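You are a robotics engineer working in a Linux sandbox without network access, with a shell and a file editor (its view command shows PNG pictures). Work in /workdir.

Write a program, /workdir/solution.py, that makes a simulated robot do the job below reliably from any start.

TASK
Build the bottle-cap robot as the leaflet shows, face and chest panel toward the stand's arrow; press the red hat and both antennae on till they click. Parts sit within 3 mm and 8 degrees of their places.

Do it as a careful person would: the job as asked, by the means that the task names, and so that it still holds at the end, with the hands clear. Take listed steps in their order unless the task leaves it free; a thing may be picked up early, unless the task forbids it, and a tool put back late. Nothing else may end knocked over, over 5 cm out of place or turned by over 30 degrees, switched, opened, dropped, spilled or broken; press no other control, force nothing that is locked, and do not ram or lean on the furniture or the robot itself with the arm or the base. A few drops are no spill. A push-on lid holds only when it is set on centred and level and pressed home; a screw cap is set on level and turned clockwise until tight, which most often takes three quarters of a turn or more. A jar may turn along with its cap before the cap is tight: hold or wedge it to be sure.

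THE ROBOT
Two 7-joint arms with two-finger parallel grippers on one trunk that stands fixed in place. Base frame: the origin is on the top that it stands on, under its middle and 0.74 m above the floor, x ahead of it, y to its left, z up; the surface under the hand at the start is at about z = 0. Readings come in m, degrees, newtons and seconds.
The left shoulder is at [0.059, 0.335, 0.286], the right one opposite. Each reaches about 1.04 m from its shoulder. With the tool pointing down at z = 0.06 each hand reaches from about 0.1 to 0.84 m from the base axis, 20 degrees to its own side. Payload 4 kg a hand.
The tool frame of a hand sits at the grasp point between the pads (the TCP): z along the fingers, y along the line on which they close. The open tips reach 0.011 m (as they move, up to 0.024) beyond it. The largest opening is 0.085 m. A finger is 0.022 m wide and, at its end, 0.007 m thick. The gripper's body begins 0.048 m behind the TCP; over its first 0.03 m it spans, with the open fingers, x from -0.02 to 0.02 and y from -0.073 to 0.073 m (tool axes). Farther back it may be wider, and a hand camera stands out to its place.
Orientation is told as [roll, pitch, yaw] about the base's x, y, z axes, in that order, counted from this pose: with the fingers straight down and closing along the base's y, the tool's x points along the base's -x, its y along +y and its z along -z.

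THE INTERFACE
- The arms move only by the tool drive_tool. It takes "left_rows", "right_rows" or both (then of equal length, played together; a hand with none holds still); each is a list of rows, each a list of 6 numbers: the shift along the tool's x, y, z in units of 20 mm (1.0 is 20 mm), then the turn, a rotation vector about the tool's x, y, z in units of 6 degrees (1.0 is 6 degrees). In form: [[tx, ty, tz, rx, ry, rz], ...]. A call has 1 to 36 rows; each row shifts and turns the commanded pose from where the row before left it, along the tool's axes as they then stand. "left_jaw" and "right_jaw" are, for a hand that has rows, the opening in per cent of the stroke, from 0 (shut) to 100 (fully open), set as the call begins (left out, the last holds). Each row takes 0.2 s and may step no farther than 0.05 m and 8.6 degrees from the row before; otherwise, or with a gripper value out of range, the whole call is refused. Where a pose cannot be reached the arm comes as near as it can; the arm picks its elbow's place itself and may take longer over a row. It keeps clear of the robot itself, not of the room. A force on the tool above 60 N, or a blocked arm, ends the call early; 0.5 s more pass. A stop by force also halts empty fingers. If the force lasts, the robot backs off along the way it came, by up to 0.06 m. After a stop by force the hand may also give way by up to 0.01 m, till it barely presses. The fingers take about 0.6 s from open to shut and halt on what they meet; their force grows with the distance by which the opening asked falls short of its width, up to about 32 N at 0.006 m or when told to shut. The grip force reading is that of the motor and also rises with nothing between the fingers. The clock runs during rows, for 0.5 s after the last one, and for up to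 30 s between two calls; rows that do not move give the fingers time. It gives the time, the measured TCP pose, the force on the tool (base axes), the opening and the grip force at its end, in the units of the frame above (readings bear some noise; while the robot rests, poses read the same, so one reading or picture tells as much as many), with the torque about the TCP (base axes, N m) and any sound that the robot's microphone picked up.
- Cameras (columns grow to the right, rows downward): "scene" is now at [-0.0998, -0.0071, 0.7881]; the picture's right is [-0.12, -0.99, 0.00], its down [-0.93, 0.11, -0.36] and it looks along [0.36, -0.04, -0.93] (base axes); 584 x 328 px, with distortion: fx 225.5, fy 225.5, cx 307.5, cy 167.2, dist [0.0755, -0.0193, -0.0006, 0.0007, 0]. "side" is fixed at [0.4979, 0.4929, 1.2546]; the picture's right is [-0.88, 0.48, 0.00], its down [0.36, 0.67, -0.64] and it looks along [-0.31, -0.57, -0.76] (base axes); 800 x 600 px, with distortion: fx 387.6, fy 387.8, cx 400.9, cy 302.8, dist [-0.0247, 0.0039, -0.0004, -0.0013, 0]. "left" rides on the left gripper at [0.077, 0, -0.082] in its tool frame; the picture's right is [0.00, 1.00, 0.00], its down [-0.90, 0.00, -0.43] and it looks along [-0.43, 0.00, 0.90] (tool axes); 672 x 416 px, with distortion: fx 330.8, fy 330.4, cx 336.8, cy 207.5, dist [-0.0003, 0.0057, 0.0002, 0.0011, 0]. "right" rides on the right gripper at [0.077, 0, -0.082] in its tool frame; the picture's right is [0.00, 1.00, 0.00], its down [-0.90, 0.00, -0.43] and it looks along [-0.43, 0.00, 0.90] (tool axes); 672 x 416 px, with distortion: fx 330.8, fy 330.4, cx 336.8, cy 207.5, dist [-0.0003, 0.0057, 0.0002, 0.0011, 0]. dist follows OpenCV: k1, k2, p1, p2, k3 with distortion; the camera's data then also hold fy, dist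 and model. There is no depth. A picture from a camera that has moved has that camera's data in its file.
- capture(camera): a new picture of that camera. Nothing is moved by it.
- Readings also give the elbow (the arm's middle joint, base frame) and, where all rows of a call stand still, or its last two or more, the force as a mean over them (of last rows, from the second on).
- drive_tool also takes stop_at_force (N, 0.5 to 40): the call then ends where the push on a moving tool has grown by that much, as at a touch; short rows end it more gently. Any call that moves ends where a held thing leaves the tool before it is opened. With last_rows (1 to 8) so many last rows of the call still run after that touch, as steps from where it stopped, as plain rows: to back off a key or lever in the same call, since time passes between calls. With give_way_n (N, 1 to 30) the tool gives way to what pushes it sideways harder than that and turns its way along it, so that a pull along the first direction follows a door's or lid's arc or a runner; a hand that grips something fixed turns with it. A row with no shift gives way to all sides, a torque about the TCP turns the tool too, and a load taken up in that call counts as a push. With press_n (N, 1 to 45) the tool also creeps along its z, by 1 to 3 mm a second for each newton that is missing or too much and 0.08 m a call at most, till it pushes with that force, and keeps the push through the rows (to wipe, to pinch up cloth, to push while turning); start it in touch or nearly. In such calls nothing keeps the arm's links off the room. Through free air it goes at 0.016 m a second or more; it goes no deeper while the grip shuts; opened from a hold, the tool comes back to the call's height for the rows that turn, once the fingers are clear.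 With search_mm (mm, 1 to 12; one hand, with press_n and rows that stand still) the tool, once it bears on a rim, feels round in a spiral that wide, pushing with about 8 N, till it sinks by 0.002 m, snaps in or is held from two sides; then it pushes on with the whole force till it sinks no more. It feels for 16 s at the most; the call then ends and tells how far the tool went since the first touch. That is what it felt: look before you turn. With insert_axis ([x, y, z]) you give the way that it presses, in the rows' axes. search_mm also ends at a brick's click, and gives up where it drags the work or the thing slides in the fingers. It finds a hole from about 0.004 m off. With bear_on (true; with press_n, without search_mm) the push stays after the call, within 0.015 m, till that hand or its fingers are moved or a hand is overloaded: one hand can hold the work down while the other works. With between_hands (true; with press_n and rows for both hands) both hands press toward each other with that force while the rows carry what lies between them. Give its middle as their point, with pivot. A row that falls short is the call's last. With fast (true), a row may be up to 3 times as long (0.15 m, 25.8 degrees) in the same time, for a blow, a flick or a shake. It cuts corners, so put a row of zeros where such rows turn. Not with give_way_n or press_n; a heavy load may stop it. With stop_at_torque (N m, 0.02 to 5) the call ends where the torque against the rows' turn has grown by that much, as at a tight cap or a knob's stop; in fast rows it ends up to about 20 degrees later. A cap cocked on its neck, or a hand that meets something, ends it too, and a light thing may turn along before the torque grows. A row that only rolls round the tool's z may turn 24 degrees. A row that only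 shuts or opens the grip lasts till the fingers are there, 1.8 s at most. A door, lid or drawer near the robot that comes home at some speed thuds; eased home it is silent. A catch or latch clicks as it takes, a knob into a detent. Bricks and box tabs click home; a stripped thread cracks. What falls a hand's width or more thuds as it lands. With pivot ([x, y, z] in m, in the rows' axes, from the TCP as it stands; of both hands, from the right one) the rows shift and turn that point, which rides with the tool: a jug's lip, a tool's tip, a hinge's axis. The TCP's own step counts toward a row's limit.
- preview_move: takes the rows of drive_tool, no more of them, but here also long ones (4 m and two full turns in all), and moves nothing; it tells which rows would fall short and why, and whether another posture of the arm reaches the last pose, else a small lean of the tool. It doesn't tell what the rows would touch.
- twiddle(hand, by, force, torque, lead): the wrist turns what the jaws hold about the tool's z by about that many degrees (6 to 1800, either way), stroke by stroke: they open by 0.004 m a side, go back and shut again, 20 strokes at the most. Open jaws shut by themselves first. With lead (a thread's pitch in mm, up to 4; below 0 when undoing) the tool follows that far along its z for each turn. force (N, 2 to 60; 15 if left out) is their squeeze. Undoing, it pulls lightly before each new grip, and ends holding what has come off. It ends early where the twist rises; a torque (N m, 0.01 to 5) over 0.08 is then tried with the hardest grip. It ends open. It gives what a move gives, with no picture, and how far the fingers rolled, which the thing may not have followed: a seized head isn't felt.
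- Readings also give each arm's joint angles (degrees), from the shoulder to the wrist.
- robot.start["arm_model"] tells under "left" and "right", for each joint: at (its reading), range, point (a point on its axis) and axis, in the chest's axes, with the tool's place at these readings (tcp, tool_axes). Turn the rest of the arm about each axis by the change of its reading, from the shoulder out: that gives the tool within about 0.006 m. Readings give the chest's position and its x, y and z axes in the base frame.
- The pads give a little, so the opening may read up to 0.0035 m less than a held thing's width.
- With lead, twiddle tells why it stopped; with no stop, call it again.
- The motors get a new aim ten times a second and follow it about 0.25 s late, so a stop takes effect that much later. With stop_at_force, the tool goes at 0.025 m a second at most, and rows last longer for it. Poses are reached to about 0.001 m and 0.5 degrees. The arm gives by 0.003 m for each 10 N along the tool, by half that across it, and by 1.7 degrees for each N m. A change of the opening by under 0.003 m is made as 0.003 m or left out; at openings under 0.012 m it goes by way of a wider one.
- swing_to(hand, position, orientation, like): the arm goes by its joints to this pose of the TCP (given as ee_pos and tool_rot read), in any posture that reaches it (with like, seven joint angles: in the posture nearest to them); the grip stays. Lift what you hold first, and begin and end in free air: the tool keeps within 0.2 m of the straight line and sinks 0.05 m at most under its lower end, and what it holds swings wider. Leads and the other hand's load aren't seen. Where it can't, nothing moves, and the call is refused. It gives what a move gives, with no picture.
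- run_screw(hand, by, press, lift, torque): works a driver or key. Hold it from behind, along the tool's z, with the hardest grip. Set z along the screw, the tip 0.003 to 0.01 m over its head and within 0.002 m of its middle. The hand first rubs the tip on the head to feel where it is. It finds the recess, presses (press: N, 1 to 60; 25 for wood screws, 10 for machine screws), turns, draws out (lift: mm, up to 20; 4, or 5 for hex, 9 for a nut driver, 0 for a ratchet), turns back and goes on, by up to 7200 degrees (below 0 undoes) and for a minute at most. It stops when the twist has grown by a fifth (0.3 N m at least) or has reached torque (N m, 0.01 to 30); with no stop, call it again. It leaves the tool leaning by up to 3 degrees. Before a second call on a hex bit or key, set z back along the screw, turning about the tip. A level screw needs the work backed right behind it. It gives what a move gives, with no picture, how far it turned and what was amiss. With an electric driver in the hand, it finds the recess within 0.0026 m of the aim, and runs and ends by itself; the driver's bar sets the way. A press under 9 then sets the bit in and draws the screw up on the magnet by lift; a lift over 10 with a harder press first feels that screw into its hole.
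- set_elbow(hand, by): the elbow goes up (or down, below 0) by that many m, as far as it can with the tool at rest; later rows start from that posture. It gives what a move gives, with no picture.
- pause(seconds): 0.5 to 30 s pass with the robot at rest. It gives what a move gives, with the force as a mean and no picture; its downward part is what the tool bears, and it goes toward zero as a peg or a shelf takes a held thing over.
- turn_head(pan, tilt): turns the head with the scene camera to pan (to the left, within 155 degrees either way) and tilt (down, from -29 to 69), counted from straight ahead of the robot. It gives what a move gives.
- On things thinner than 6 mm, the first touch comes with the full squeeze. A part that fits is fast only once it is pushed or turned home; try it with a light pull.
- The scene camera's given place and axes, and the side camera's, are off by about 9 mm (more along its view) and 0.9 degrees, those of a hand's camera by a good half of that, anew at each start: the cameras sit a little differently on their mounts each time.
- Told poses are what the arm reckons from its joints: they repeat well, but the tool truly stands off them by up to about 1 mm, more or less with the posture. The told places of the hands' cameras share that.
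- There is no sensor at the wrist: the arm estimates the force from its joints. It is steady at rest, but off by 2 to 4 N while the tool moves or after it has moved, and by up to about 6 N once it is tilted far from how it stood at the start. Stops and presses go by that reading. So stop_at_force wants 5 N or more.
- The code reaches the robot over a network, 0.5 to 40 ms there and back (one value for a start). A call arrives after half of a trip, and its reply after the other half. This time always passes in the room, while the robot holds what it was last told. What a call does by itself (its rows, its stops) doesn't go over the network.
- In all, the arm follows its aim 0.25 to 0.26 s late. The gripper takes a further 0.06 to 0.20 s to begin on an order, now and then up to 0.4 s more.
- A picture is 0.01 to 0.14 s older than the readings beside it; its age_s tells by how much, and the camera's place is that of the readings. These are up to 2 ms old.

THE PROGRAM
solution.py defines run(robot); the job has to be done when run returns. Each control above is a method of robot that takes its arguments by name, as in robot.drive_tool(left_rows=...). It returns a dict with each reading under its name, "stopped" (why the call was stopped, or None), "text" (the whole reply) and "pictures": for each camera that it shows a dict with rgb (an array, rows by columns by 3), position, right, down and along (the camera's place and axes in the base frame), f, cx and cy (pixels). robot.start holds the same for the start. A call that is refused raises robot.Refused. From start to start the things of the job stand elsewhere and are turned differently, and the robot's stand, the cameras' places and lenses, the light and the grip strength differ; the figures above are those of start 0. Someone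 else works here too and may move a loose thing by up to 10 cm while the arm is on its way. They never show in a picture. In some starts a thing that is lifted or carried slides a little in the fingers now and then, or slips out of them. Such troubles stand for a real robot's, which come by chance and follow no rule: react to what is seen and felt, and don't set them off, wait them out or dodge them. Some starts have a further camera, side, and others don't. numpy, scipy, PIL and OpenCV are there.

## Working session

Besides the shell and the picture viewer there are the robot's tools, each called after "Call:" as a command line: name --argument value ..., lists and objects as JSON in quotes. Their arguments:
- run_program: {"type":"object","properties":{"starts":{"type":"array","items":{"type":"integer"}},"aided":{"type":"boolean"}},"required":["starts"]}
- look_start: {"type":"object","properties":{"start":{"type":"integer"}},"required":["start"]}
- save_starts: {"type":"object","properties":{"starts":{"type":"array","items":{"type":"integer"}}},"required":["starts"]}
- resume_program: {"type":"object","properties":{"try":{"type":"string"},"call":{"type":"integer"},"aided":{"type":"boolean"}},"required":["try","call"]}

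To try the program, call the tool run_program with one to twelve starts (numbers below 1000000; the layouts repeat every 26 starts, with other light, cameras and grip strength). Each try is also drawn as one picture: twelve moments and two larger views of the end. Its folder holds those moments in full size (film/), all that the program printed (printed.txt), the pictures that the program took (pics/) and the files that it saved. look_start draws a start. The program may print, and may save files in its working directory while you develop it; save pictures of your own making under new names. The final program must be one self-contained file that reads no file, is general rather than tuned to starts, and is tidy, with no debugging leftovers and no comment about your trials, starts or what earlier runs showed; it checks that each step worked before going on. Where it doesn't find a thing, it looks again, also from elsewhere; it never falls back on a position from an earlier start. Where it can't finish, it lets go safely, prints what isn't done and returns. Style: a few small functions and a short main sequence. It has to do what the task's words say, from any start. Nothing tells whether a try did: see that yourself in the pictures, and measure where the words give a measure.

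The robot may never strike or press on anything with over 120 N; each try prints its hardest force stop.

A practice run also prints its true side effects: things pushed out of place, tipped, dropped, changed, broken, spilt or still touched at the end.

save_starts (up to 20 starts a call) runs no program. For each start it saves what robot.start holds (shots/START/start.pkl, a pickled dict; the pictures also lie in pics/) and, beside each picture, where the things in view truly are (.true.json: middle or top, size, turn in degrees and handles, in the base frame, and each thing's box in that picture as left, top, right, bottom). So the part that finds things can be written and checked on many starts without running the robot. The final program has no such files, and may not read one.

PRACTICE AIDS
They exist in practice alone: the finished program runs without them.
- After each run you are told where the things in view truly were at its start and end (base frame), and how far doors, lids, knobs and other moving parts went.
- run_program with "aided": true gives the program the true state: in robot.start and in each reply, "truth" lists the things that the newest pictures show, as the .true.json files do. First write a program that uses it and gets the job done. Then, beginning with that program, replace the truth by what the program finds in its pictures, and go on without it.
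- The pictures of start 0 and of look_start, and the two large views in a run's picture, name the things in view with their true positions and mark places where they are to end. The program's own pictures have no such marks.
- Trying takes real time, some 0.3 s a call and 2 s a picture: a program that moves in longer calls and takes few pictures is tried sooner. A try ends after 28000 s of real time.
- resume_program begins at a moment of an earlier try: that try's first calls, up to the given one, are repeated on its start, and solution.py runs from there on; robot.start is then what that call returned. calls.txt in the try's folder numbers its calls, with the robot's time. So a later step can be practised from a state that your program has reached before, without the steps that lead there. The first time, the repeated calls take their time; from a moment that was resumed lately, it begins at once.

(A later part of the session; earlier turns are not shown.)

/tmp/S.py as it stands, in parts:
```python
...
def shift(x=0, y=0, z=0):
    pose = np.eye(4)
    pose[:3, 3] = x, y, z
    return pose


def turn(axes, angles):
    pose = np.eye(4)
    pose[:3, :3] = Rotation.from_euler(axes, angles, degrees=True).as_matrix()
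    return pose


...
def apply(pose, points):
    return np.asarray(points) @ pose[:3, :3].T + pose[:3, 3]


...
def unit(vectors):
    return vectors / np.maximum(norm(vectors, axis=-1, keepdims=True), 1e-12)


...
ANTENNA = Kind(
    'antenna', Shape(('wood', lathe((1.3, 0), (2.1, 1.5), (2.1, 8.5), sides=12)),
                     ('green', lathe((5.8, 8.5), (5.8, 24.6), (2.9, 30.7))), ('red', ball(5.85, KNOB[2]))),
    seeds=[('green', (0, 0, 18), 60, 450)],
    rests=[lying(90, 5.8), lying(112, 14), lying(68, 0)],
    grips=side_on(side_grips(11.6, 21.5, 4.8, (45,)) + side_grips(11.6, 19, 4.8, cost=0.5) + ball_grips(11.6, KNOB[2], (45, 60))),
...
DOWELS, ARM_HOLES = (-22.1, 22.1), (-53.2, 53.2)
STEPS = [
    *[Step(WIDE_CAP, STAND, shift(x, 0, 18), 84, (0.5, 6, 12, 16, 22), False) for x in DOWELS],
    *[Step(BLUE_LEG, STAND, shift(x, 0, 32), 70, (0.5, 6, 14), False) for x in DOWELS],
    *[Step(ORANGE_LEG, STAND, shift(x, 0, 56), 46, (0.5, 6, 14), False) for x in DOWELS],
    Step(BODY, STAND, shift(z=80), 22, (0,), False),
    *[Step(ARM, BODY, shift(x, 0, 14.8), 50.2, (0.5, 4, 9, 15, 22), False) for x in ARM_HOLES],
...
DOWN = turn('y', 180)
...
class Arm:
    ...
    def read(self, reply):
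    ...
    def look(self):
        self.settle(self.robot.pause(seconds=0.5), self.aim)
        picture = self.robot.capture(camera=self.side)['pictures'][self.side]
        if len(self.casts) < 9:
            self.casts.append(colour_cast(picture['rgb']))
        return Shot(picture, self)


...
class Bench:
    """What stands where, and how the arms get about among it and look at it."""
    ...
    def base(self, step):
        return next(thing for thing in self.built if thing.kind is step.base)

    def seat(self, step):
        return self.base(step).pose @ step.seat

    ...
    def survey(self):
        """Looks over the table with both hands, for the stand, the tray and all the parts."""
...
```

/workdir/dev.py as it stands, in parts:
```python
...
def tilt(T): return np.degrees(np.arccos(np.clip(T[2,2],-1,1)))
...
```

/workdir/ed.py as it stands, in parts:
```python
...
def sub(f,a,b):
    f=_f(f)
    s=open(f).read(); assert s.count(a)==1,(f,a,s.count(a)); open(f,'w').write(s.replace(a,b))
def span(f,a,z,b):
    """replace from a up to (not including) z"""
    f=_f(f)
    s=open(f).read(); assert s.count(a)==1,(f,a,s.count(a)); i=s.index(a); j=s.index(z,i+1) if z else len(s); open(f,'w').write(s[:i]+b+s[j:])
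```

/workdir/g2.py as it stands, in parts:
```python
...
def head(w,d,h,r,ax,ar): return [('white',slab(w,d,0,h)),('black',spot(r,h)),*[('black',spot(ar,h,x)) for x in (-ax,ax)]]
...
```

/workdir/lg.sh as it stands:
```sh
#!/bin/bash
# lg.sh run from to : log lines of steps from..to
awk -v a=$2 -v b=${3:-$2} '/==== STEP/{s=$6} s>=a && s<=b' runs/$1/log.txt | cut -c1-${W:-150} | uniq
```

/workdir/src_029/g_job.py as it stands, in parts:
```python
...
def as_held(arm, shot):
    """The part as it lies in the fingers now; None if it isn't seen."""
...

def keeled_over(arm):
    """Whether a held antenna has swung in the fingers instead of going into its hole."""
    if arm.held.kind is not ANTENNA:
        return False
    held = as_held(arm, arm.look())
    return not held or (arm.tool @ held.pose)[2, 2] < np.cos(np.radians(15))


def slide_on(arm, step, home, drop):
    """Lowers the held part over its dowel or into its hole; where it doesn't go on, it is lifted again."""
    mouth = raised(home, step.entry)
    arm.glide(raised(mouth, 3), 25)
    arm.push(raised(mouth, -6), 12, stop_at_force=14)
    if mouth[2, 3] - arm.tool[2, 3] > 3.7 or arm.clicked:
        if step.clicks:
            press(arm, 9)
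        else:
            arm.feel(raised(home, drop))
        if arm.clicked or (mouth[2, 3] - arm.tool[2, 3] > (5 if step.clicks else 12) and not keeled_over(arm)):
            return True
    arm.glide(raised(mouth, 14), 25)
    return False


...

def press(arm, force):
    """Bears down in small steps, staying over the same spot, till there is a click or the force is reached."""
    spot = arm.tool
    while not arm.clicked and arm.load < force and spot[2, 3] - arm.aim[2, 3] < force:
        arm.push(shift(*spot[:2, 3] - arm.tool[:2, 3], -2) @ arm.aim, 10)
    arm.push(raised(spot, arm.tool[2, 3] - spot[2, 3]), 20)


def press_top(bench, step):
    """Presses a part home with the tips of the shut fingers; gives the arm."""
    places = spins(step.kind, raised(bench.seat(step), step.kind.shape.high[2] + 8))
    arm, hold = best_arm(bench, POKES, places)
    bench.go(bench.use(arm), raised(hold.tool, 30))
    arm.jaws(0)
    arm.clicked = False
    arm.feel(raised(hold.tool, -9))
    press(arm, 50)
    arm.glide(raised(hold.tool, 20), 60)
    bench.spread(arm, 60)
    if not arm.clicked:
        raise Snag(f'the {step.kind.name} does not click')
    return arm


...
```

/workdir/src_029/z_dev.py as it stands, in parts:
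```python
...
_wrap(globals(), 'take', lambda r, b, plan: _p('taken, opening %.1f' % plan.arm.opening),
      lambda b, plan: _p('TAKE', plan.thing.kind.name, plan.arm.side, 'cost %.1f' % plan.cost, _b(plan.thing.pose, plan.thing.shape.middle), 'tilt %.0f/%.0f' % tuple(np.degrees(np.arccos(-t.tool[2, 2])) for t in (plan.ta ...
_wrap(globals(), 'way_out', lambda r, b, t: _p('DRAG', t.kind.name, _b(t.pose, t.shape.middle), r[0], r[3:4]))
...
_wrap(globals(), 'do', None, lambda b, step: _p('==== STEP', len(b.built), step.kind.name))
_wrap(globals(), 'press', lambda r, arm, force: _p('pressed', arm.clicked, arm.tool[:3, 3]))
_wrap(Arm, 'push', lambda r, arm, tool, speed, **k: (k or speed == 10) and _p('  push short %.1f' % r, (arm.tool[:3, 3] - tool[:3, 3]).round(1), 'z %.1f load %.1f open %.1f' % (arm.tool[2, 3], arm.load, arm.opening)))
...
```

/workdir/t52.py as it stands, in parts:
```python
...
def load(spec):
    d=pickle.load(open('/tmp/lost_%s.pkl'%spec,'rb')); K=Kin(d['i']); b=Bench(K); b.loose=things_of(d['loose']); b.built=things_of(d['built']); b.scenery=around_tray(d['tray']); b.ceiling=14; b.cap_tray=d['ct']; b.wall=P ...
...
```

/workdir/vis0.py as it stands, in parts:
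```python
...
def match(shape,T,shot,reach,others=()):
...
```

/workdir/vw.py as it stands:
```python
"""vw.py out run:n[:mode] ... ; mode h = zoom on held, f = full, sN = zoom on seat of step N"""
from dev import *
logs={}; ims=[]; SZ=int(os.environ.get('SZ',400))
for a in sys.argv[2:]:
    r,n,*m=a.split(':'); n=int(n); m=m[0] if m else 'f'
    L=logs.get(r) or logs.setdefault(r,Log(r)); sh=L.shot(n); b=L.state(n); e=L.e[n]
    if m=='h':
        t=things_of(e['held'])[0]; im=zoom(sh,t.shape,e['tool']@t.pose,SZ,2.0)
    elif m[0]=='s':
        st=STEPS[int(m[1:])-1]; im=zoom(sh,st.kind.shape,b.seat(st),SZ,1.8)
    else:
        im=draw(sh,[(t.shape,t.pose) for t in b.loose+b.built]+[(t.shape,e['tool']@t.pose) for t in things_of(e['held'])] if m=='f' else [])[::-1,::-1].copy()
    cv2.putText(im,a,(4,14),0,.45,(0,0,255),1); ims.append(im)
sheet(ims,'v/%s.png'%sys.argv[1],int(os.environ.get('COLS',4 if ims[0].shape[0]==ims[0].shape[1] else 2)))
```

```bash
cd /workdir; grep -c "does not click" runs/02[0-9]_*/log.txt | grep -v ':0'; python - <<'E'
import re,glob,collections
out=collections.defaultdict(list)
for f in sorted(glob.glob('runs/02[1-9]_*/log.txt')):
    step=None; lines=open(f).read().split('\n')
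    for i,l in enumerate(lines):
        m=re.search(r'==== STEP (\d+) (\w+)',l)
        if m: step=m.group(2)
        if 'pressed True' in l:
            loads=[]
            for k in range(i-1,0,-1):
                m=re.search(r'load (-?[\d.]+) open ([\d.]+)',lines[k])
                if m: loads.append(float(m.group(1))); op=float(m.group(2))
                elif 'heard' not in lines[k] and 'drive_tool' not in lines[k]: break
            if loads: out[step,op<1].append(round(max(loads)))
for k,v in out.items(): print(k,len(v),sorted(v))
E
python vw.py a 029_start93:140:h 029_start93:141:h 029_start93:145:h 029_start98:131:h 029_start98:132:h 029_start98:153:h 029_start95:146:h 029_start95:147:s14
```

```text
runs/025_start65/log.txt:1
runs/029_start95/log.txt:2
runs/029_start96/log.txt:1
('hat', False) 13 [10, 10, 11, 12, 13, 16, 16, 17, 17, 19, 20, 21, 21]
('antenna', True) 66 [4, 4, 6, 7, 7, 7, 7, 8, 8, 8, 8, 8, 8, 8, 9, 9, 9, 9, 9, 9, 9, 9, 10, 10, 10, 10, 11, 11, 11, 11, 11, 11, 12, 12, 12, 12, 12, 12, 13, 13, 13, 13, 14, 14, 15, 16, 17, 18, 20, 20, 20, 21, 22, 22, 25, 26, 26, 28, 29, 32, 40, 44, 47, 50, 51, 52]
('hat', True) 51 [12, 14, 14, 15, 15, 15, 16, 16, 16, 16, 17, 18, 18, 18, 18, 18, 19, 19, 19, 19, 20, 20, 20, 20, 20, 20, 20, 21, 21, 21, 21, 22, 22, 23, 23, 23, 23, 24, 25, 25, 25, 25, 26, 26, 26, 26, 27, 28, 28, 29, 30]
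('antenna', False) 60 [3, 4, 4, 5, 6, 6, 6, 6, 6, 7, 7, 7, 7, 7, 7, 7, 8, 8, 8, 8, 8, 8, 8, 8, 8, 8, 8, 9, 9, 9, 9, 9, 9, 9, 9, 10, 10, 10, 10, 10, 10, 10, 10, 10, 10, 10, 10, 10, 10, 11, 11, 11, 12, 12, 12, 12, 13, 13, 14, 24]Traceback (most recent call last):
  File "/workdir/vw.py", line 8, in <module>
    t=things_of(e['held'])[0]; im=zoom(sh,t.shape,e['tool']@t.pose,SZ,2.0)
      ~~~~~~~~~~~~~~~~~~~~^^^
IndexError: list index out of range
```

View /workdir/v/a.png

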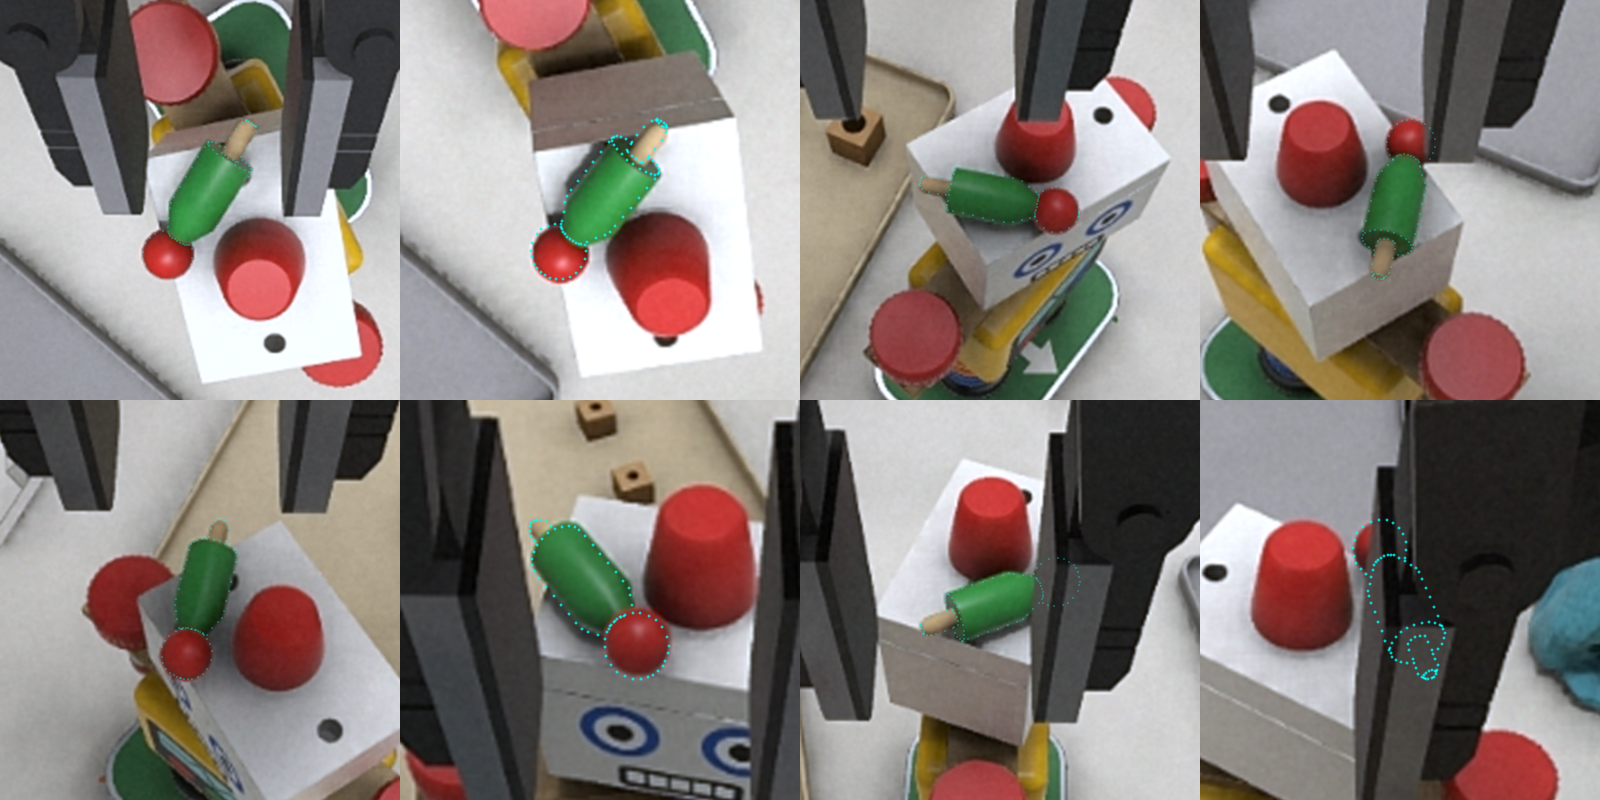

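```bash
cd /workdir; python vw.py b 029_start93:139:h 029_start93:140:h 029_start93:144:h 029_start98:130:h 029_start98:131:h 029_start98:152:h 029_start95:145:h 029_start95:147:s14
```

```text
(no output)
```

View /workdir/v/b.png

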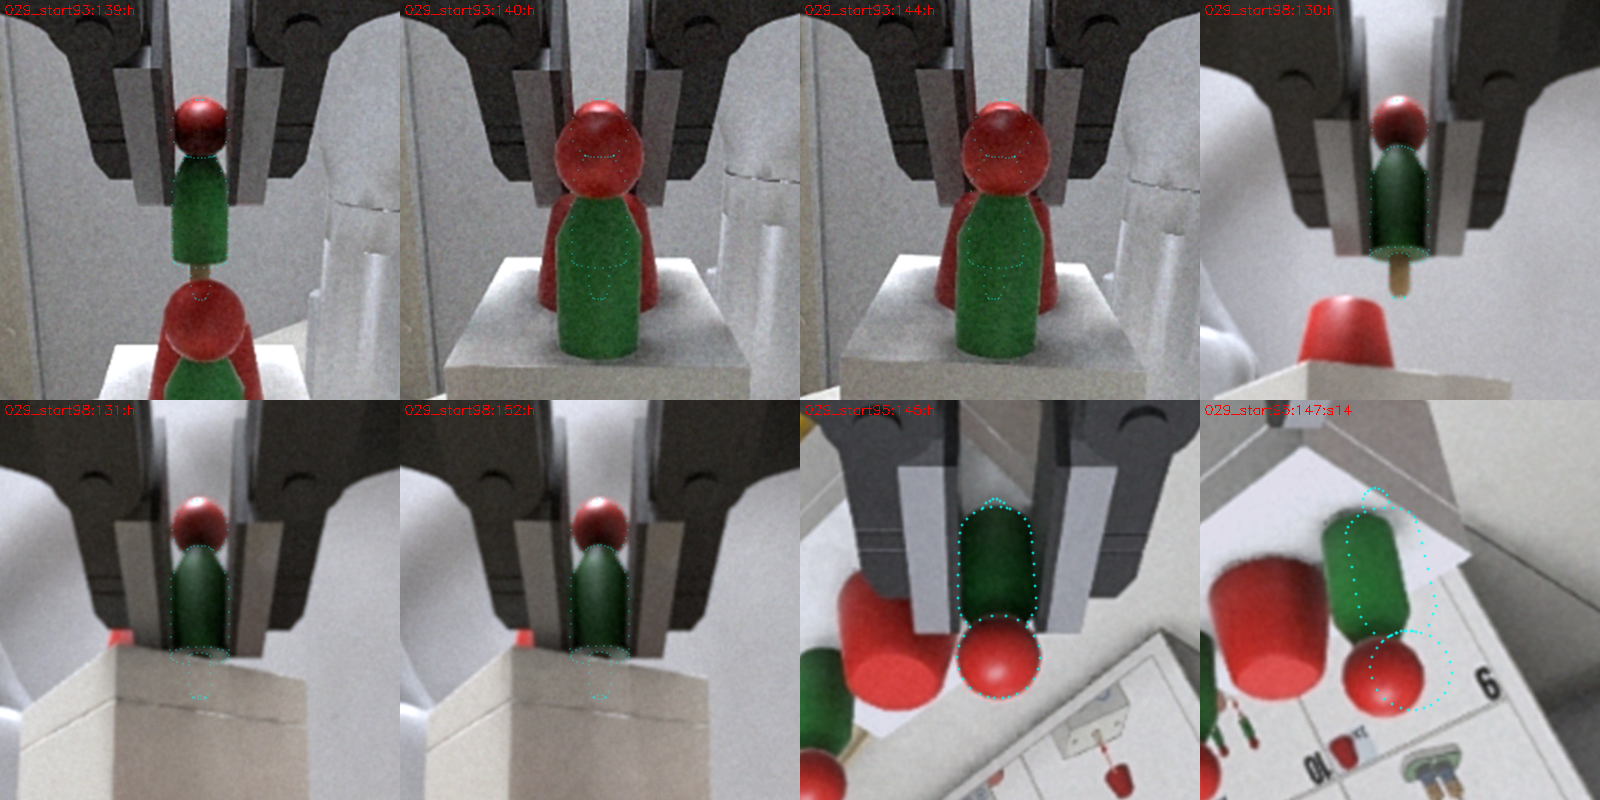

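```bash
cd /workdir; python - <<'E'
import sys; sys.path.insert(0,'/workdir')
from ed import *
span('src/g_job.py','def keeled_over(arm):','def slide_on','''def keeled_over(arm):
    """Whether a held antenna is seen to have swung in the fingers instead of going into its hole."""
    held = arm.held.kind is ANTENNA and as_held(arm, arm.look())
    return held and (arm.tool @ held.pose)[2, 2] < np.cos(np.radians(15))


''')
E
cat > t64.py <<'E'
from dev import *
import re
res=[]
for d in sorted(glob.glob('runs/02[1-9]_*')):
    if not os.path.exists(d+'/log.pkl'): continue
    lines=open(d+'/log.txt').read().split('\n'); log=None; step=0
    for i,l in enumerate(lines):
        m=re.search(r'==== STEP (\d+)',l)
        if m: step=int(m.group(1))
        if step>12 and 'pressed' in l:
            calls=[]
            for k in range(i-1,0,-1):
                m=re.match(r'\[(\d+) .*#(\d+)\].*load (-?[\d.]+) open ([\d.]+)',lines[k])
                if m: calls.insert(0,int(m.group(1))); op=float(m.group(4)); n=int(m.group(2))
                elif 'heard' not in lines[k] and 'drive_tool' not in lines[k]: break
            if not calls or op>1: continue
            log=log or pickle.load(open(d+'/log.pkl','rb')); tr=[log['trace'][c-1] for c in calls]
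            side='left' if 'left_rows' in tr[0][1] else 'right'
            P=np.array([t[2][side+'_ee_pos'] for t in tr])*1000; F=np.array([t[2][side+'_force'] for t in tr]); R=np.array([t[2][side+'_tool_rot'] for t in tr])
            T=[shift(*p)@turn('xyz',r)@DOWN for p,r in zip(P,R)]; tip=np.array([apply(t,(0,0,24)) for t in T])
            built=log['shots'][min(n,len(log['shots'])-1)]['built']; head=[p for k,p in built if k=='head'][0]; sx=DOWELS[step-13]
            A=head[:3,:3]*np.array([np.sign(sx),np.sign(sx),1]); seat=apply(head,(sx,0,0))
            k=int(F[:,2].argmax())
            res.append((round(F[:,2].max()),'True' in l,d[5:],step,side,'lean %.0f'%tilt(T[0]@DOWN),'tip0',((tip[0]-seat)@A)[:2].round(1),'moved',((tip[k]-tip[0])@A).round(1),'F',(F[k]@A).round(0),'y',(T[0][:3,1]@A)[:2].round(1)))
for r in sorted(res,key=lambda r:r[0]): print(*r)
E
python t64.py
```

```text
4 True 022_start32 14 left lean 1 tip0 [-0.2 -0.1] moved [-0.4  0.1 -1.4] F [0. 0. 4.] y [0.7 0.7]
4 True 027_start78 14 left lean 0 tip0 [-0.8 -0. ] moved [ 1.1  0.4 -1.9] F [1. 2. 4.] y [ 1. -0.]
6 True 026_start66 14 left lean 1 tip0 [ 0.  -0.9] moved [ 0.9  0.1 -2. ] F [-1.  1.  6.] y [-0.5  0.9]
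7 True 025_start60 14 right lean 0 tip0 [0.6 0.5] moved [ 0.5  0.6 -0.5] F [ 2. -1.  7.] y [-0.9 -0.5]
7 True 026_start71 14 right lean 0 tip0 [0.4 0.2] moved [ 0.3 -0.4 -1.2] F [-2. -1.  7.] y [-0.5  0.9]
7 True 029_start88 14 left lean 1 tip0 [-0.2 -0.7] moved [ 0.5  0.2 -1.5] F [1. 0. 7.] y [0.5 0.9]
7 True 029_start91 14 right lean 0 tip0 [0.4 0.9] moved [ 0.4 -0.2 -0.7] F [ 3. -2.  7.] y [1. 0.]
8 True 021_start38 13 right lean 0 tip0 [-0.1  0.2] moved [ 0.4  0.8 -1.7] F [ 2. -1.  8.] y [0.7 0.7]
8 True 021_start39 14 right lean 0 tip0 [0.6 0.8] moved [ 0.9 -0.1 -1.7] F [ 2. -0.  8.] y [-0.9 -0.5]
8 True 022_start44 14 right lean 0 tip0 [0.3 0.4] moved [ 0.9  0.1 -0.9] F [-0. -0.  8.] y [ 0.9 -0.5]
8 True 025_start59 13 left lean 0 tip0 [0.1 0.2] moved [ 0.9  0.  -1.6] F [ 1. -1.  8.] y [-0.9  0.5]
8 True 028_start80 14 right lean 0 tip0 [-0.3 -0.3] moved [ 0.3 -0.  -1.6] F [3. 1. 8.] y [0.7 0.7]
8 True 029_start91 13 left lean 0 tip0 [0.5 0.1] moved [ 0.2  0.3 -1.6] F [ 1. -3.  8.] y [-1.  -0.3]
8 True 029_start92 13 left lean 0 tip0 [0.1 0.5] moved [-0.1  0.3 -1.6] F [0. 1. 8.] y [0. 1.]
9 True 021_start26 14 right lean 0 tip0 [ 0.3 -0.3] moved [ 0.9  0.1 -1.8] F [-1.  1.  9.] y [1.  0.3]
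9 True 022_start27 13 right lean 0 tip0 [0.4 0.1] moved [ 1.5 -0.1 -1.5] F [-0. -2.  9.] y [-1.   0.3]
9 True 026_start67 13 right lean 0 tip0 [-0.2  0.6] moved [ 1.   1.1 -1.3] F [ 3. -2.  9.] y [1. 0.]
9 True 026_start72 13 right lean 0 tip0 [0.5 0.6] moved [ 0.8  0.9 -1.4] F [2. 0. 9.] y [-0.7  0.7]
9 True 027_start69 14 right lean 0 tip0 [ 0.2 -0.4] moved [ 0.9  0.1 -1.2] F [2. 1. 9.] y [0.3 1. ]
9 True 027_start87 14 right lean 0 tip0 [ 1.2 -0.2] moved [ 0.4 -0.1 -1. ] F [3. 0. 9.] y [-1.  -0.3]
9 True 029_start93 14 right lean 0 tip0 [ 0.6 -0.9] moved [ 0.5 -0.7 -1.5] F [0. 1. 9.] y [0.3 1. ]
9 True 029_start96 14 right lean 0 tip0 [0.6 0.1] moved [ 0.5  0.6 -1.4] F [3. 0. 9.] y [0.9 0.5]
10 True 021_start38 14 right lean 0 tip0 [-0.1 -0.3] moved [ 0.2 -0.9 -1.2] F [ 1. -1. 10.] y [ 0.9 -0.5]
10 True 026_start73 13 right lean 0 tip0 [ 0.2 -0.5] moved [ 0.8 -1.  -2.1] F [ 2.  1. 10.] y [0.5 0.9]
10 True 026_start74 14 right lean 0 tip0 [ 1.  -0.1] moved [ 1.3 -0.  -1.2] F [-1. -1. 10.] y [-0. -1.]
10 True 027_start84 13 right lean 0 tip0 [ 1.  -0.1] moved [ 0.9 -0.4 -1.6] F [ 2. -0. 10.] y [-1.   0.3]
11 True 025_start57 13 right lean 0 tip0 [0.2 0.2] moved [ 0.5  0.1 -2.5] F [ 3.  0. 11.] y [-0.7  0.7]
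11 True 025_start64 14 right lean 0 tip0 [-0.2 -0.4] moved [ 1.3 -0.7 -1.5] F [ 1.  0. 11.] y [0.5 0.9]
11 True 026_start68 13 left lean 0 tip0 [-0.4 -0.9] moved [ 0.6 -0.7 -2.1] F [ 2. -0. 11.] y [0.3 1. ]
11 True 026_start76 14 right lean 0 tip0 [-0.5 -0.4] moved [ 0.9 -0.3 -2. ] F [ 0. -0. 11.] y [ 1. -0.]
11 True 027_start84 14 left lean 1 tip0 [-1.1  0.3] moved [ 0.5  0.7 -1.6] F [ 2. -0. 11.] y [0.7 0.7]
11 True 027_start86 14 right lean 1 tip0 [-0.   0.5] moved [ 1.3  0.6 -1.7] F [ 1. -0. 11.] y [1. 0.]
12 True 021_start26 13 right lean 0 tip0 [0.1 0.2] moved [ 0.6 -0.8 -1.8] F [ 1.  2. 12.] y [1.  0.3]
12 True 021_start39 13 right lean 0 tip0 [-0.3 -0.8] moved [ 1.2 -0.3 -2.2] F [ 4.  2. 12.] y [0. 1.]
12 True 026_start69 13 right lean 0 tip0 [-0.5  0.5] moved [ 0.1  0.1 -1.3] F [ 1. -3. 12.] y [0. 1.]
12 True 026_start70 14 right lean 0 tip0 [0.  0.6] moved [ 1.   0.1 -2. ] F [-0.  2. 12.] y [ 1. -0.]
12 True 027_start79 13 right lean 0 tip0 [-0.1 -0.1] moved [ 0.9  0.7 -1.7] F [ 1.  3. 12.] y [-0.9  0.5]
12 True 027_start81 14 right lean 0 tip0 [ 0.6 -0. ] moved [ 1.2  0.  -1.6] F [ 1. -0. 12.] y [0.5 0.9]
13 True 022_start34 14 right lean 0 tip0 [0.2 0.3] moved [ 1.   0.5 -1.5] F [ 1. -0. 13.] y [1.  0.3]
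13 True 022_start40 13 right lean 0 tip0 [-0.3 -0.3] moved [ 0.2 -1.1 -1.7] F [-1.  1. 13.] y [-0.5  0.9]
13 True 026_start69 14 right lean 0 tip0 [0.2 0.2] moved [ 1.5 -0.5 -1.9] F [ 2.  1. 13.] y [1. 0.]
13 True 027_start85 14 right lean 0 tip0 [ 0.1 -0.4] moved [ 0.8 -0.4 -1.9] F [ 0.  1. 13.] y [0.3 1. ]
14 True 029_start90 14 right lean 1 tip0 [-0.6 -0.4] moved [ 0.5  0.2 -1.5] F [-0. -2. 14.] y [0.7 0.7]
14 True 029_start98 13 right lean 0 tip0 [0.6 0. ] moved [-0.   0.6 -1.7] F [-0. -1. 13.] y [-1.  -0.3]
15 True 025_start57 14 right lean 0 tip0 [ 0.1 -0.9] moved [ 1.3 -0.7 -1.8] F [-0.  1. 15.] y [0.3 1. ]
16 True 027_start77 13 right lean 0 tip0 [-0.  0.] moved [ 0.7 -1.1 -1.9] F [ 2.  1. 16.] y [-0. -1.]
17 True 025_start46 13 right lean 0 tip0 [0.1 0.2] moved [ 1.   0.6 -2.3] F [ 2. -1. 17.] y [1.  0.3]
18 True 025_start64 13 right lean 0 tip0 [0.  0.2] moved [ 1.   0.9 -2.2] F [ 4. -0. 19.] y [0.7 0.7]
20 True 027_start69 13 right lean 0 tip0 [-0.4  0.4] moved [ 1.2  0.4 -2. ] F [ 3. -1. 20.] y [0.7 0.7]
20 True 027_start82 14 left lean 0 tip0 [-0.3 -0.1] moved [ 0.9  1.1 -2.7] F [ 3.  0. 20.] y [1.  0.3]
20 True 029_start95 14 left lean 0 tip0 [-1.1 -0.6] moved [ 1.  -0.7 -2. ] F [ 4. -0. 20.] y [-0.5  0.9]
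21 True 025_start63 14 right lean 0 tip0 [-0.   0.3] moved [ 1.2  0.4 -1.7] F [ 2. -0. 21.] y [-0.5  0.9]
22 True 022_start44 13 left lean 0 tip0 [0.2 0.6] moved [ 0.6  0.6 -2.2] F [ 2. -1. 22.] y [ 0.5 -0.9]
22 True 029_start89 14 right lean 0 tip0 [0.  0.2] moved [ 0.8  0.4 -2.2] F [ 2.  0. 22.] y [-0.3  1. ]
25 True 027_start85 13 right lean 1 tip0 [0.6 1.3] moved [ 0.1  0.6 -2. ] F [ 2.  1. 25.] y [1. 0.]
26 True 025_start65 13 left lean 1 tip0 [-0.6  1. ] moved [ 1.4 -0.3 -1.3] F [ 5. -2. 26.] y [0.9 0.5]
26 True 029_start95 13 right lean 0 tip0 [-0.5  0.6] moved [ 1.4  0.5 -2.2] F [ 5.  1. 26.] y [0.7 0.7]
28 True 029_start90 13 right lean 0 tip0 [-0.   0.8] moved [ 1.1  1.1 -2.5] F [ 4.  1. 28.] y [1. 0.]
29 True 026_start72 14 left lean 0 tip0 [-0.6  0.9] moved [-0.3  0.5 -2.7] F [ 2.  0. 29.] y [0.3 1. ]
32 True 027_start78 13 left lean 0 tip0 [-0.1  0.2] moved [ 1.3  0.4 -2.9] F [ 4. -2. 32.] y [ 0.5 -0.9]
40 True 026_start58 14 left lean 1 tip0 [-0.2  0.7] moved [-0.   1.1 -2.6] F [ 3. -0. 40.] y [ 0.5 -0.9]
44 True 021_start43 14 left lean 0 tip0 [-0.4 -0.6] moved [-0.5 -1.5 -3. ] F [ 3.  3. 44.] y [-0.5  0.9]
47 True 025_start60 13 right lean 0 tip0 [-0.7 -0.5] moved [ 0.1 -1.3 -2.5] F [ 3. -0. 47.] y [1. 0.]
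50 False 025_start65 13 left lean 0 tip0 [-0.2  0.4] moved [-0.5  1.9 -2.3] F [ 6. -2. 50.] y [0.9 0.5]
50 True 029_start96 13 right lean 0 tip0 [-0.  -0.5] moved [-1.  -0.5 -1.8] F [ 5.  1. 50.] y [-1.  -0.3]
51 True 026_start67 14 left lean 0 tip0 [-0.6  0.3] moved [-1.1  0.5 -2.4] F [ 7. -0. 51.] y [0.5 0.9]
51 False 029_start95 14 left lean 0 tip0 [-0.4 -0. ] moved [-0.8 -1.  -2.1] F [ 5.  1. 51.] y [-0.5  0.9]
52 True 026_start70 13 right lean 0 tip0 [-1.1 -1. ] moved [-0.5 -1.2 -1.6] F [ 6.  2. 52.] y [0.7 0.7]
52 False 029_start95 14 left lean 0 tip0 [-0.9 -0.2] moved [-0.7 -1.1 -1.9] F [ 6.  0. 52.] y [-0.5  0.9]
53 False 029_start96 13 right lean 0 tip0 [-0.1 -0.2] moved [-1.1 -0.7 -2.2] F [ 4.  1. 53.] y [-1.  -0.3]
```

```bash
cd /workdir; python - <<'E'
import sys; sys.path.insert(0,'/workdir')
from ed import *
sub('src/g_job.py','''def press(arm, force):
    """Bears down in small steps, staying over the same spot, till there is a click or the force is reached."""
    spot = arm.tool
''','''def press(arm, force, aside=(0, 0)):
    """Bears down in small steps, keeping over one spot, till there is a click or the force is reached."""
    spot = shift(*aside) @ arm.tool
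''')
sub('src/g_job.py','''    press(arm, 50)
''','''    outward = unit((bench.seat(step) - bench.base(step).pose)[:2, 3])
    press(arm, 50, 1.3 * outward)   # the head tips a little toward the side that is pressed
''')
E
cat > mkpress.sh <<'E'
#!/bin/bash
# mkpress.sh RUN step : resume right before the first fingertip press of that step
n=$(./lg.sh $1 $2 | grep 'in place True' | head -1 | sed 's/.*#\([0-9]*\)\].*/\1/')
N=$n python mkres.py $1 $2 "
def _run(robot):
    b = Bench(robot); b.survey(); del b.built[$2:]
    press_top(b, STEPS[$2 - 1])
$3"
E
chmod +x mkpress.sh; ./mkpress.sh 029_start95 14
```

```text
resume at call 685
```

Call:
resume_program --try "029_start95" --call 685

```text
start 95: the program ran to its end; ended at 1024 s after 16 calls; force stops 0; side effects: bot antenna is still touched; picture: runs/030_start95/film.png
truly, at the start (base frame, m): robot stand middle [0.297, -0.185, 0.051], turned 76.0 degrees; wide bottle cap middle [0.304, -0.004, 0.011], turned -93.0 degrees; blue leg piece middle [0.205, -0.003, 0.016], turned -93.0 degrees; orange leg piece middle [0.218, 0.207, 0.016], turned -93.0 degrees; robot arm middle [0.229, -0.35, 0.035], turned -90.0 degrees; wide bottle cap middle [0.308, 0.076, 0.011], turned -93.0 degrees; blue leg piece middle [0.214, 0.137, 0.016], turned -93.0 degrees; orange leg piece middle [0.21, 0.067, 0.016], turned -93.0 degrees; robot body middle [0.332, -0.403, 0.067], turned -90.0 degrees; bottle cap middle [0.313, 0.166, 0.01], turned -93.0 degrees; robot head middle [0.332, -0.55, 0.024], turned -90.0 degrees; toothpaste cap middle [0.272, -0.576, 0.013], turned -170.0 degrees; robot leaflet middle [0.554, -0.511, 0.133], turned -97.0 degrees; teal painting t-shirt middle [0.513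, -0.079, 0.037], its own corners (two of the hem, then the upper outer ends) [[0.433, -0.078, 0.002], [0.507, -0.068, 0.001], [0.562, -0.173, 0.001], [0.459, 0.004, 0.001]], the middle of its top edge [0.597, -0.093, 0.005], 19% lying open; beige parts tray middle [0.284, -0.465, 0.014], turned -90.0 degrees; grey parts tray middle [0.261, 0.099, 0.007], turned -93.0 degrees
truly, at the end (base frame, m): robot stand middle [0.297, -0.185, 0.051], turned 76.0 degrees; wide bottle cap middle [0.303, -0.164, 0.025], turned -20.0 degrees; robot arm middle [0.283, -0.238, 0.126], turned -55.0 degrees; wide bottle cap middle [0.291, -0.206, 0.025], turned -95.0 degrees; blue leg piece middle [0.302, -0.164, 0.044], turned 73.0 degrees; robot arm middle [0.309, -0.135, 0.126], turned 42.0 degrees; robot body middle [0.296, -0.186, 0.143], turned 77.0 degrees; robot head middle [0.296, -0.186, 0.177], turned 82.0 degrees; antenna middle [0.293, -0.207, 0.21], turned -58.0 degrees; toothpaste cap middle [0.296, -0.186, 0.206], turned 27.0 degrees; teal painting t-shirt middle [0.513, -0.079, 0.037], its own corners (two of the hem, then the upper outer ends) [[0.433, -0.078, 0.002], [0.507, -0.068, 0.001], [0.562, -0.173, 0.001], [0.459, 0.004, 0.001]], the middle of its top edge [0.597, -0.093, 0.005], 19% lying open; grey parts tray middle [0.261, 0.099, 0.007], turned -93.0 degrees; beige parts tray middle [0.284, -0.465, 0.014], turned -90.0 degrees
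EXCEPTION
```

```bash
cd /workdir; cut -c1-110 $(ls -d runs/* | tail -1)/log.txt | tail -25; ./mkpress.sh 029_start96 13
```

```text
[11 1019s #0]   push short 0.7 [-0.2 -0.2  0.7] z 253.9 load 2.0 open 0.0
[12 1020s #0]   push short 2.0 [ 0.4 -0.2  2. ] z 253.2 load 3.7 open 0.0
[13 1021s #0]   push short 3.7 [ 0.4 -0.3  3.7] z 252.9 load 6.6 open 0.0
[14 1022s #0]   push short 5.4 [ 0.1 -1.   5.3] z 252.5 load 9.2 open 0.0
[15 1023s #0]     drive_tool ['heard: snap'] None
[15 1023s #0]   push short 6.4 [ 0.3 -0.3  6.4] z 251.6 load 10.6 open 0.0
Traceback (most recent call last):
  File "solution.py", line 1746, in run
    try: job(spy)
         ~~~^^^^^
  File "solution.py", line 1764, in run
    _run(robot)
    ~~~~^^^^^^^
  File "solution.py", line 1768, in _run
    press_top(b, STEPS[14 - 1])
    ~~~~~~~~~^^^^^^^^^^^^^^^^^^
  File "solution.py", line 1558, in press_top
    press(arm, 50, 1.3 * outward)   # the head tips a little toward the side that is pressed
    ~~~~~^^^^^^^^^^^^^^^^^^^^^^^^
  File "solution.py", line 1686, in new
    if after: after(r, *a, **k)
              ~~~~~^^^^^^^^^^^^
TypeError: <lambda>() takes 3 positional arguments but 4 were given

[16 1024s #0] END cpu 0 pictures 0
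resume at call 608
```

```bash
cd /workdir; sed -i "s/lambda r, arm, force: _p('pressed'/lambda r, arm, force, *a: _p('pressed'/; s/np.arccos(-t.tool\[2, 2\])/np.arccos(np.clip(-t.tool[2, 2], -1, 1))/" src/z_dev.py; ./mkpress.sh 029_start96 13
```

```text
resume at call 608
```

Call:
resume_program --try "029_start96" --call 608

```text
start 96: the program ran to its end; ended at 959 s after 16 calls; force stops 0; side effects: none; picture: runs/031_start96/film.png
truly, at the start (base frame, m): robot stand middle [0.297, -0.189, 0.051], turned 2.0 degrees; wide bottle cap middle [0.306, -0.009, 0.011], turned -97.0 degrees; blue leg piece middle [0.208, -0.003, 0.016], turned -97.0 degrees; orange leg piece middle [0.232, 0.206, 0.016], turned -97.0 degrees; robot arm middle [0.232, -0.356, 0.035], turned -91.0 degrees; wide bottle cap middle [0.315, 0.07, 0.011], turned -97.0 degrees; blue leg piece middle [0.224, 0.136, 0.016], turned -97.0 degrees; orange leg piece middle [0.216, 0.067, 0.016], turned -97.0 degrees; robot body middle [0.335, -0.411, 0.067], turned -91.0 degrees; bottle cap middle [0.325, 0.16, 0.01], turned -97.0 degrees; robot head middle [0.332, -0.558, 0.024], turned -91.0 degrees; antenna middle [0.267, -0.554, 0.01], turned 162.0 degrees; teal painting t-shirt middle [0.513, -0.079, 0.037], its own corners (two of the hem, then the upper outer ends) [[0.433, -0.078, 0.002], [0.507, -0.068, 0.001], [0.562, -0.173, 0.001], [0.459, 0.004, 0.001]], the middle of its top edge [0.597, -0.093, 0.005], 19% lying open; robot leaflet middle [0.574, -0.428, 0.133], turned -89.0 degrees; beige parts tray middle [0.286, -0.472, 0.014], turned -91.0 degrees; grey parts tray middle [0.27, 0.096, 0.007], turned -97.0 degrees
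truly, at the end (base frame, m): robot stand middle [0.296, -0.189, 0.051], turned 2.0 degrees; wide bottle cap middle [0.317, -0.188, 0.025], turned 47.0 degrees; blue leg piece middle [0.274, -0.189, 0.044], turned -5.0 degrees; robot arm middle [0.243, -0.191, 0.126], turned -45.0 degrees; wide bottle cap middle [0.273, -0.189, 0.025], turned 169.0 degrees; blue leg piece middle [0.318, -0.188, 0.044], turned 16.0 degrees; robot arm middle [0.349, -0.188, 0.126], turned 14.0 degrees; robot body middle [0.296, -0.189, 0.143], turned 2.0 degrees; robot head middle [0.297, -0.189, 0.177], turned 2.0 degrees; antenna middle [0.275, -0.19, 0.209], turned 142.0 degrees; antenna middle [0.245, -0.496, 0.01], turned -66.0 degrees; toothpaste cap middle [0.296, -0.189, 0.206], turned -122.0 degrees; teal painting t-shirt middle [0.513, -0.079, 0.037], its own corners (two of the hem, then the upper outer ends) [[0.433, -0.078, 0.002], [0.507, -0.068, 0.001], [0.562, -0.173, 0.001], [0.459, 0.004, 0.001]], the middle of its top edge [0.597, -0.093, 0.005], 19% lying open; beige parts tray middle [0.286, -0.472, 0.014], turned -91.0 degrees; grey parts tray middle [0.27, 0.096, 0.007], turned -97.0 degrees; robot leaflet middle [0.574, -0.428, 0.133], turned -89.0 degrees
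```

```bash
cd /workdir; cut -c1-110 $(ls -d runs/* | tail -1)/log.txt | tail -25; ./mkpress.sh 026_start70 13
```

```text
[9 952s #0]   push short 1.4 [-0.   0.5  1.3] z 254.2 load 3.4 open 0.0
[10 953s #0]   push short 2.4 [0.3 0.7 2.3] z 253.2 load 6.8 open 0.0
[11 954s #0]   push short 4.2 [0.9 0.8 4. ] z 252.9 load 9.7 open 0.0
[12 955s #0]   push short 6.1 [1.5 1.8 5.6] z 252.5 load 13.5 open 0.0
[13 956s #0]     drive_tool ['heard: snap'] None
[13 956s #0]   push short 7.5 [0.6 1.8 7.2] z 252.1 load 16.9 open 0.0
[14 956s #0] pressed True [ 271.3 -188.5  252.7]
[16 959s #0] END cpu 1 pictures 0
resume at call 666
```

```bash
cd /workdir; ls runs | tail -3; tail -6 solution.py | cut -c1-150; grep -n "outward" src/g_job.py; ./mkpress.sh 026_start70 13
```

```text
029_start98
030_start95
031_start96

def _run(robot):
    b = Bench(robot); b.survey(); del b.built[13:]
    press_top(b, STEPS[13 - 1])

run = _traced(run)
204:    outward = unit((bench.seat(step) - bench.base(step).pose)[:2, 3])
205:    press(arm, 50, 1.3 * outward)   # the head tips a little toward the side that is pressed
resume at call 666
```

Call:
resume_program --try "026_start70" --call 666

```text
start 70: the program ran to its end; ended at 1019 s after 38 calls; force stops 0; side effects: none; picture: runs/032_start70/film.png
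truly, at the start (base frame, m): robot stand middle [0.297, -0.189, 0.051], turned 2.0 degrees; wide bottle cap middle [0.306, -0.009, 0.011], turned -97.0 degrees; blue leg piece middle [0.208, -0.003, 0.016], turned -97.0 degrees; orange leg piece middle [0.232, 0.206, 0.016], turned -97.0 degrees; robot arm middle [0.232, -0.357, 0.035], turned -91.0 degrees; wide bottle cap middle [0.315, 0.07, 0.011], turned -97.0 degrees; blue leg piece middle [0.224, 0.136, 0.016], turned -97.0 degrees; orange leg piece middle [0.216, 0.067, 0.016], turned -97.0 degrees; robot arm middle [0.162, -0.507, 0.01], turned -10.0 degrees; robot body middle [0.335, -0.411, 0.067], turned -91.0 degrees; bottle cap middle [0.325, 0.16, 0.01], turned -97.0 degrees; robot head middle [0.332, -0.558, 0.024], turned -91.0 degrees; antenna middle [0.267, -0.554, 0.01], turned 162.0 degrees; antenna middle [0.245, -0.496, 0.01], turned -66.0 degrees; robot leaflet middle [0.573, -0.428, 0.133], turned -89.0 degrees; beige parts tray middle [0.286, -0.472, 0.014], turned -91.0 degrees
truly, at the end (base frame, m): robot stand middle [0.296, -0.187, 0.051], turned 2.0 degrees; wide bottle cap middle [0.317, -0.187, 0.025], turned -108.0 degrees; blue leg piece middle [0.273, -0.188, 0.044], turned -91.0 degrees; orange leg piece middle [0.318, -0.186, 0.068], turned 75.0 degrees; robot arm middle [0.244, -0.19, 0.126], turned -32.0 degrees; wide bottle cap middle [0.274, -0.188, 0.025], turned 167.0 degrees; blue leg piece middle [0.317, -0.186, 0.044], turned -2.0 degrees; orange leg piece middle [0.274, -0.188, 0.068], turned 166.0 degrees; robot arm middle [0.349, -0.184, 0.126], turned -16.0 degrees; robot body middle [0.296, -0.187, 0.143], turned 3.0 degrees; robot head middle [0.297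, -0.187, 0.177], turned -14.0 degrees; antenna middle [0.271, -0.62, 0.01], turned -93.0 degrees; antenna middle [0.248, -0.505, 0.01], turned -67.0 degrees; toothpaste cap middle [0.296, -0.187, 0.206], turned -95.0 degrees; teal painting t-shirt middle [0.513, -0.08, 0.037], its own corners (two of the hem, then the upper outer ends) [[0.433, -0.079, 0.002], [0.507, -0.068, 0.001], [0.562, -0.173, 0.001], [0.459, 0.003, 0.001]], the middle of its top edge [0.597, -0.093, 0.005], 19% lying open; grey parts tray middle [0.27, 0.096, 0.007], turned -97.0 degrees
EXCEPTION
```

```bash
cd /workdir; cut -c1-110 $(ls -d runs/* | tail -1)/log.txt | tail -25; f() { W=130 ./lg.sh $1 $2 $2 | grep -v '^       [sbh]' | grep -v 'locate' | sed -n ${3:-1,40}p; echo; }; f 029_start89 13 1,32; f 029_start91 14 22,45
```

```text
[28 1008s #0]   push short 5.4 [-0.9  0.6  5.3] z 219.9 load 14.8 open 0.0
[29 1009s #0]   push short 7.4 [-1.4  0.7  7.2] z 219.8 load 19.0 open 0.0
[30 1010s #0]   push short 9.4 [-1.6  1.2  9.2] z 219.8 load 22.0 open 0.0
[31 1011s #0]   push short 11.3 [-1.9  1.4 11.1] z 219.7 load 26.6 open 0.0
[32 1012s #0]   push short 13.3 [-2.2  1.7 13. ] z 219.6 load 31.6 open 0.0
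[33 1012s #0]   push short 15.4 [-2.1  2.1 15.1] z 219.7 load 37.1 open 0.0
[34 1013s #0]   push short 17.3 [-2.1  2.1 17. ] z 219.6 load 41.7 open 0.0
[35 1014s #0]   push short 19.2 [-2.1  2.3 18.9] z 219.5 load 46.3 open 0.0
[36 1016s #0] pressed False [ 271.8 -181.1  220.2]
[38 1019s #0] SNAG the antenna does not click
Traceback (most recent call last):
  File "solution.py", line 1746, in run
    try: job(spy)
         ~~~^^^^^
  File "solution.py", line 1764, in run
    _run(robot)
    ~~~~^^^^^^^
  File "solution.py", line 1768, in _run
    press_top(b, STEPS[13 - 1])
    ~~~~~~~~~^^^^^^^^^^^^^^^^^^
  File "solution.py", line 1562, in press_top
    raise Snag(f'the {step.kind.name} does not click')
<run_path>.Snag: the antenna does not click

[38 1019s #0] END cpu 1 pictures 0
[544 812s #121] ==== STEP 13 antenna
[544 812s #121] TAKE antenna right cost 9.4 [ 270.6 -273.6    8.6] yaw -32.1 tilt 89.9 tilt 30/60 w 11.6 open 25.6
[556 860s #124] review [121, 122, 123] antenna missing [] tray [ 284.8 -267.2    0.7] yaw -91.0
       antenna [ 272.9 -276.    11.2] yaw -32.3 tilt 88.8 sup 0.87/207
       antenna [ 147.5 -213.2    6.9] yaw -102.3 tilt 89.0 sup 0.85/67
[558 863s #124]   push short 0.8 [ 0.6 -0.4  0.4] z 33.7 load 1.4 open 25.6
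[560 866s #124] SNAG the fingers did not close on the antenna
[561 867s #124] TAKE antenna left cost 9.8 [ 272.9 -276.    11.2] yaw -32.3 tilt 88.8 tilt 1/0 w 11.6 open 25.6
[574 915s #127] review [124, 125, 126] antenna missing [] tray [ 283.3 -266.7    2.4] yaw -90.7
       antenna [ 147.5 -213.2    6.9] yaw -102.3 tilt 89.0 sup 0.74/32
       antenna [ 269.3 -272.1   12.1] yaw -30.9 tilt 89.3 sup 0.85/242
[576 918s #127]   push short 0.1 [0.1 0.1 0.1] z 31.5 load -1.0 open 25.6
[578 921s #127] taken, opening 12.0
[578 921s #127] LAY DOWN
[581 930s #127]   push short 0.6 [0.4 0.  0.5] z 31.4 load 0.3 open 11.6
[583 932s #127] TAKE antenna right cost 6.9 [ 337.  -168.1   12. ] yaw 89.0 tilt 90.0 tilt 45/45 w 11.6 open 25.6
[600 963s #130] review [127, 128, 129] antenna missing [] tray [ 282.9 -264.6    3.4] yaw -90.7
       antenna [ 147.5 -213.2    6.9] yaw -102.3 tilt 89.0 sup 0.21/54
       antenna [ 337.  -168.7   11.5] yaw 88.6 tilt 89.0 sup 0.82/135
[602 966s #130]   push short 0.8 [0.3 0.5 0.6] z 32.7 load 2.1 open 26.0
[604 969s #130] SNAG the fingers did not close on the antenna
[605 970s #130] TAKE antenna right cost 8.9 [ 337.  -168.7   11.5] yaw 88.6 tilt 89.0 tilt 44/45 w 11.6 open 25.6
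[615 980s #133] review [130, 131, 132] antenna missing [] tray [ 283.1 -264.8    3.7] yaw -90.7
       antenna [ 147.5 -213.2    6.9] yaw -102.3 tilt 89.0 sup 0.20/55
       antenna [ 371.9 -276.8   12.2] yaw -130.8 tilt 90.7 sup 0.80/171
[615 980s #133] SNAG the antenna is not where it was
[615 980s #133] TAKE antenna left cost 10.4 [ 147.5 -213.2    6.9] yaw -102.3 tilt 89.0 tilt 15/0 w 41.6 open 55.6
[629 1036s #136] review [133, 134, 135] antenna missing [] tray [ 282.5 -266.     2.6] yaw -90.4
       antenna [ 371.9 -276.8   12.2] yaw -130.8 tilt 90.7 sup 0.00/0
       antenna [ 144.3 -211.7    7.2] yaw -102.6 tilt 89.4 sup 0.62/242
[629 1036s #136] SNAG the antenna is not where it was
[642 1062s #139] review [136, 137, 138] None missing [] tray [ 283.4 -267.    -0. ] yaw -90.9

[741 1174s #157] SNAG the head does not face the way of the arrow
[757 1214s #160] END cpu 152 pictures 160
```

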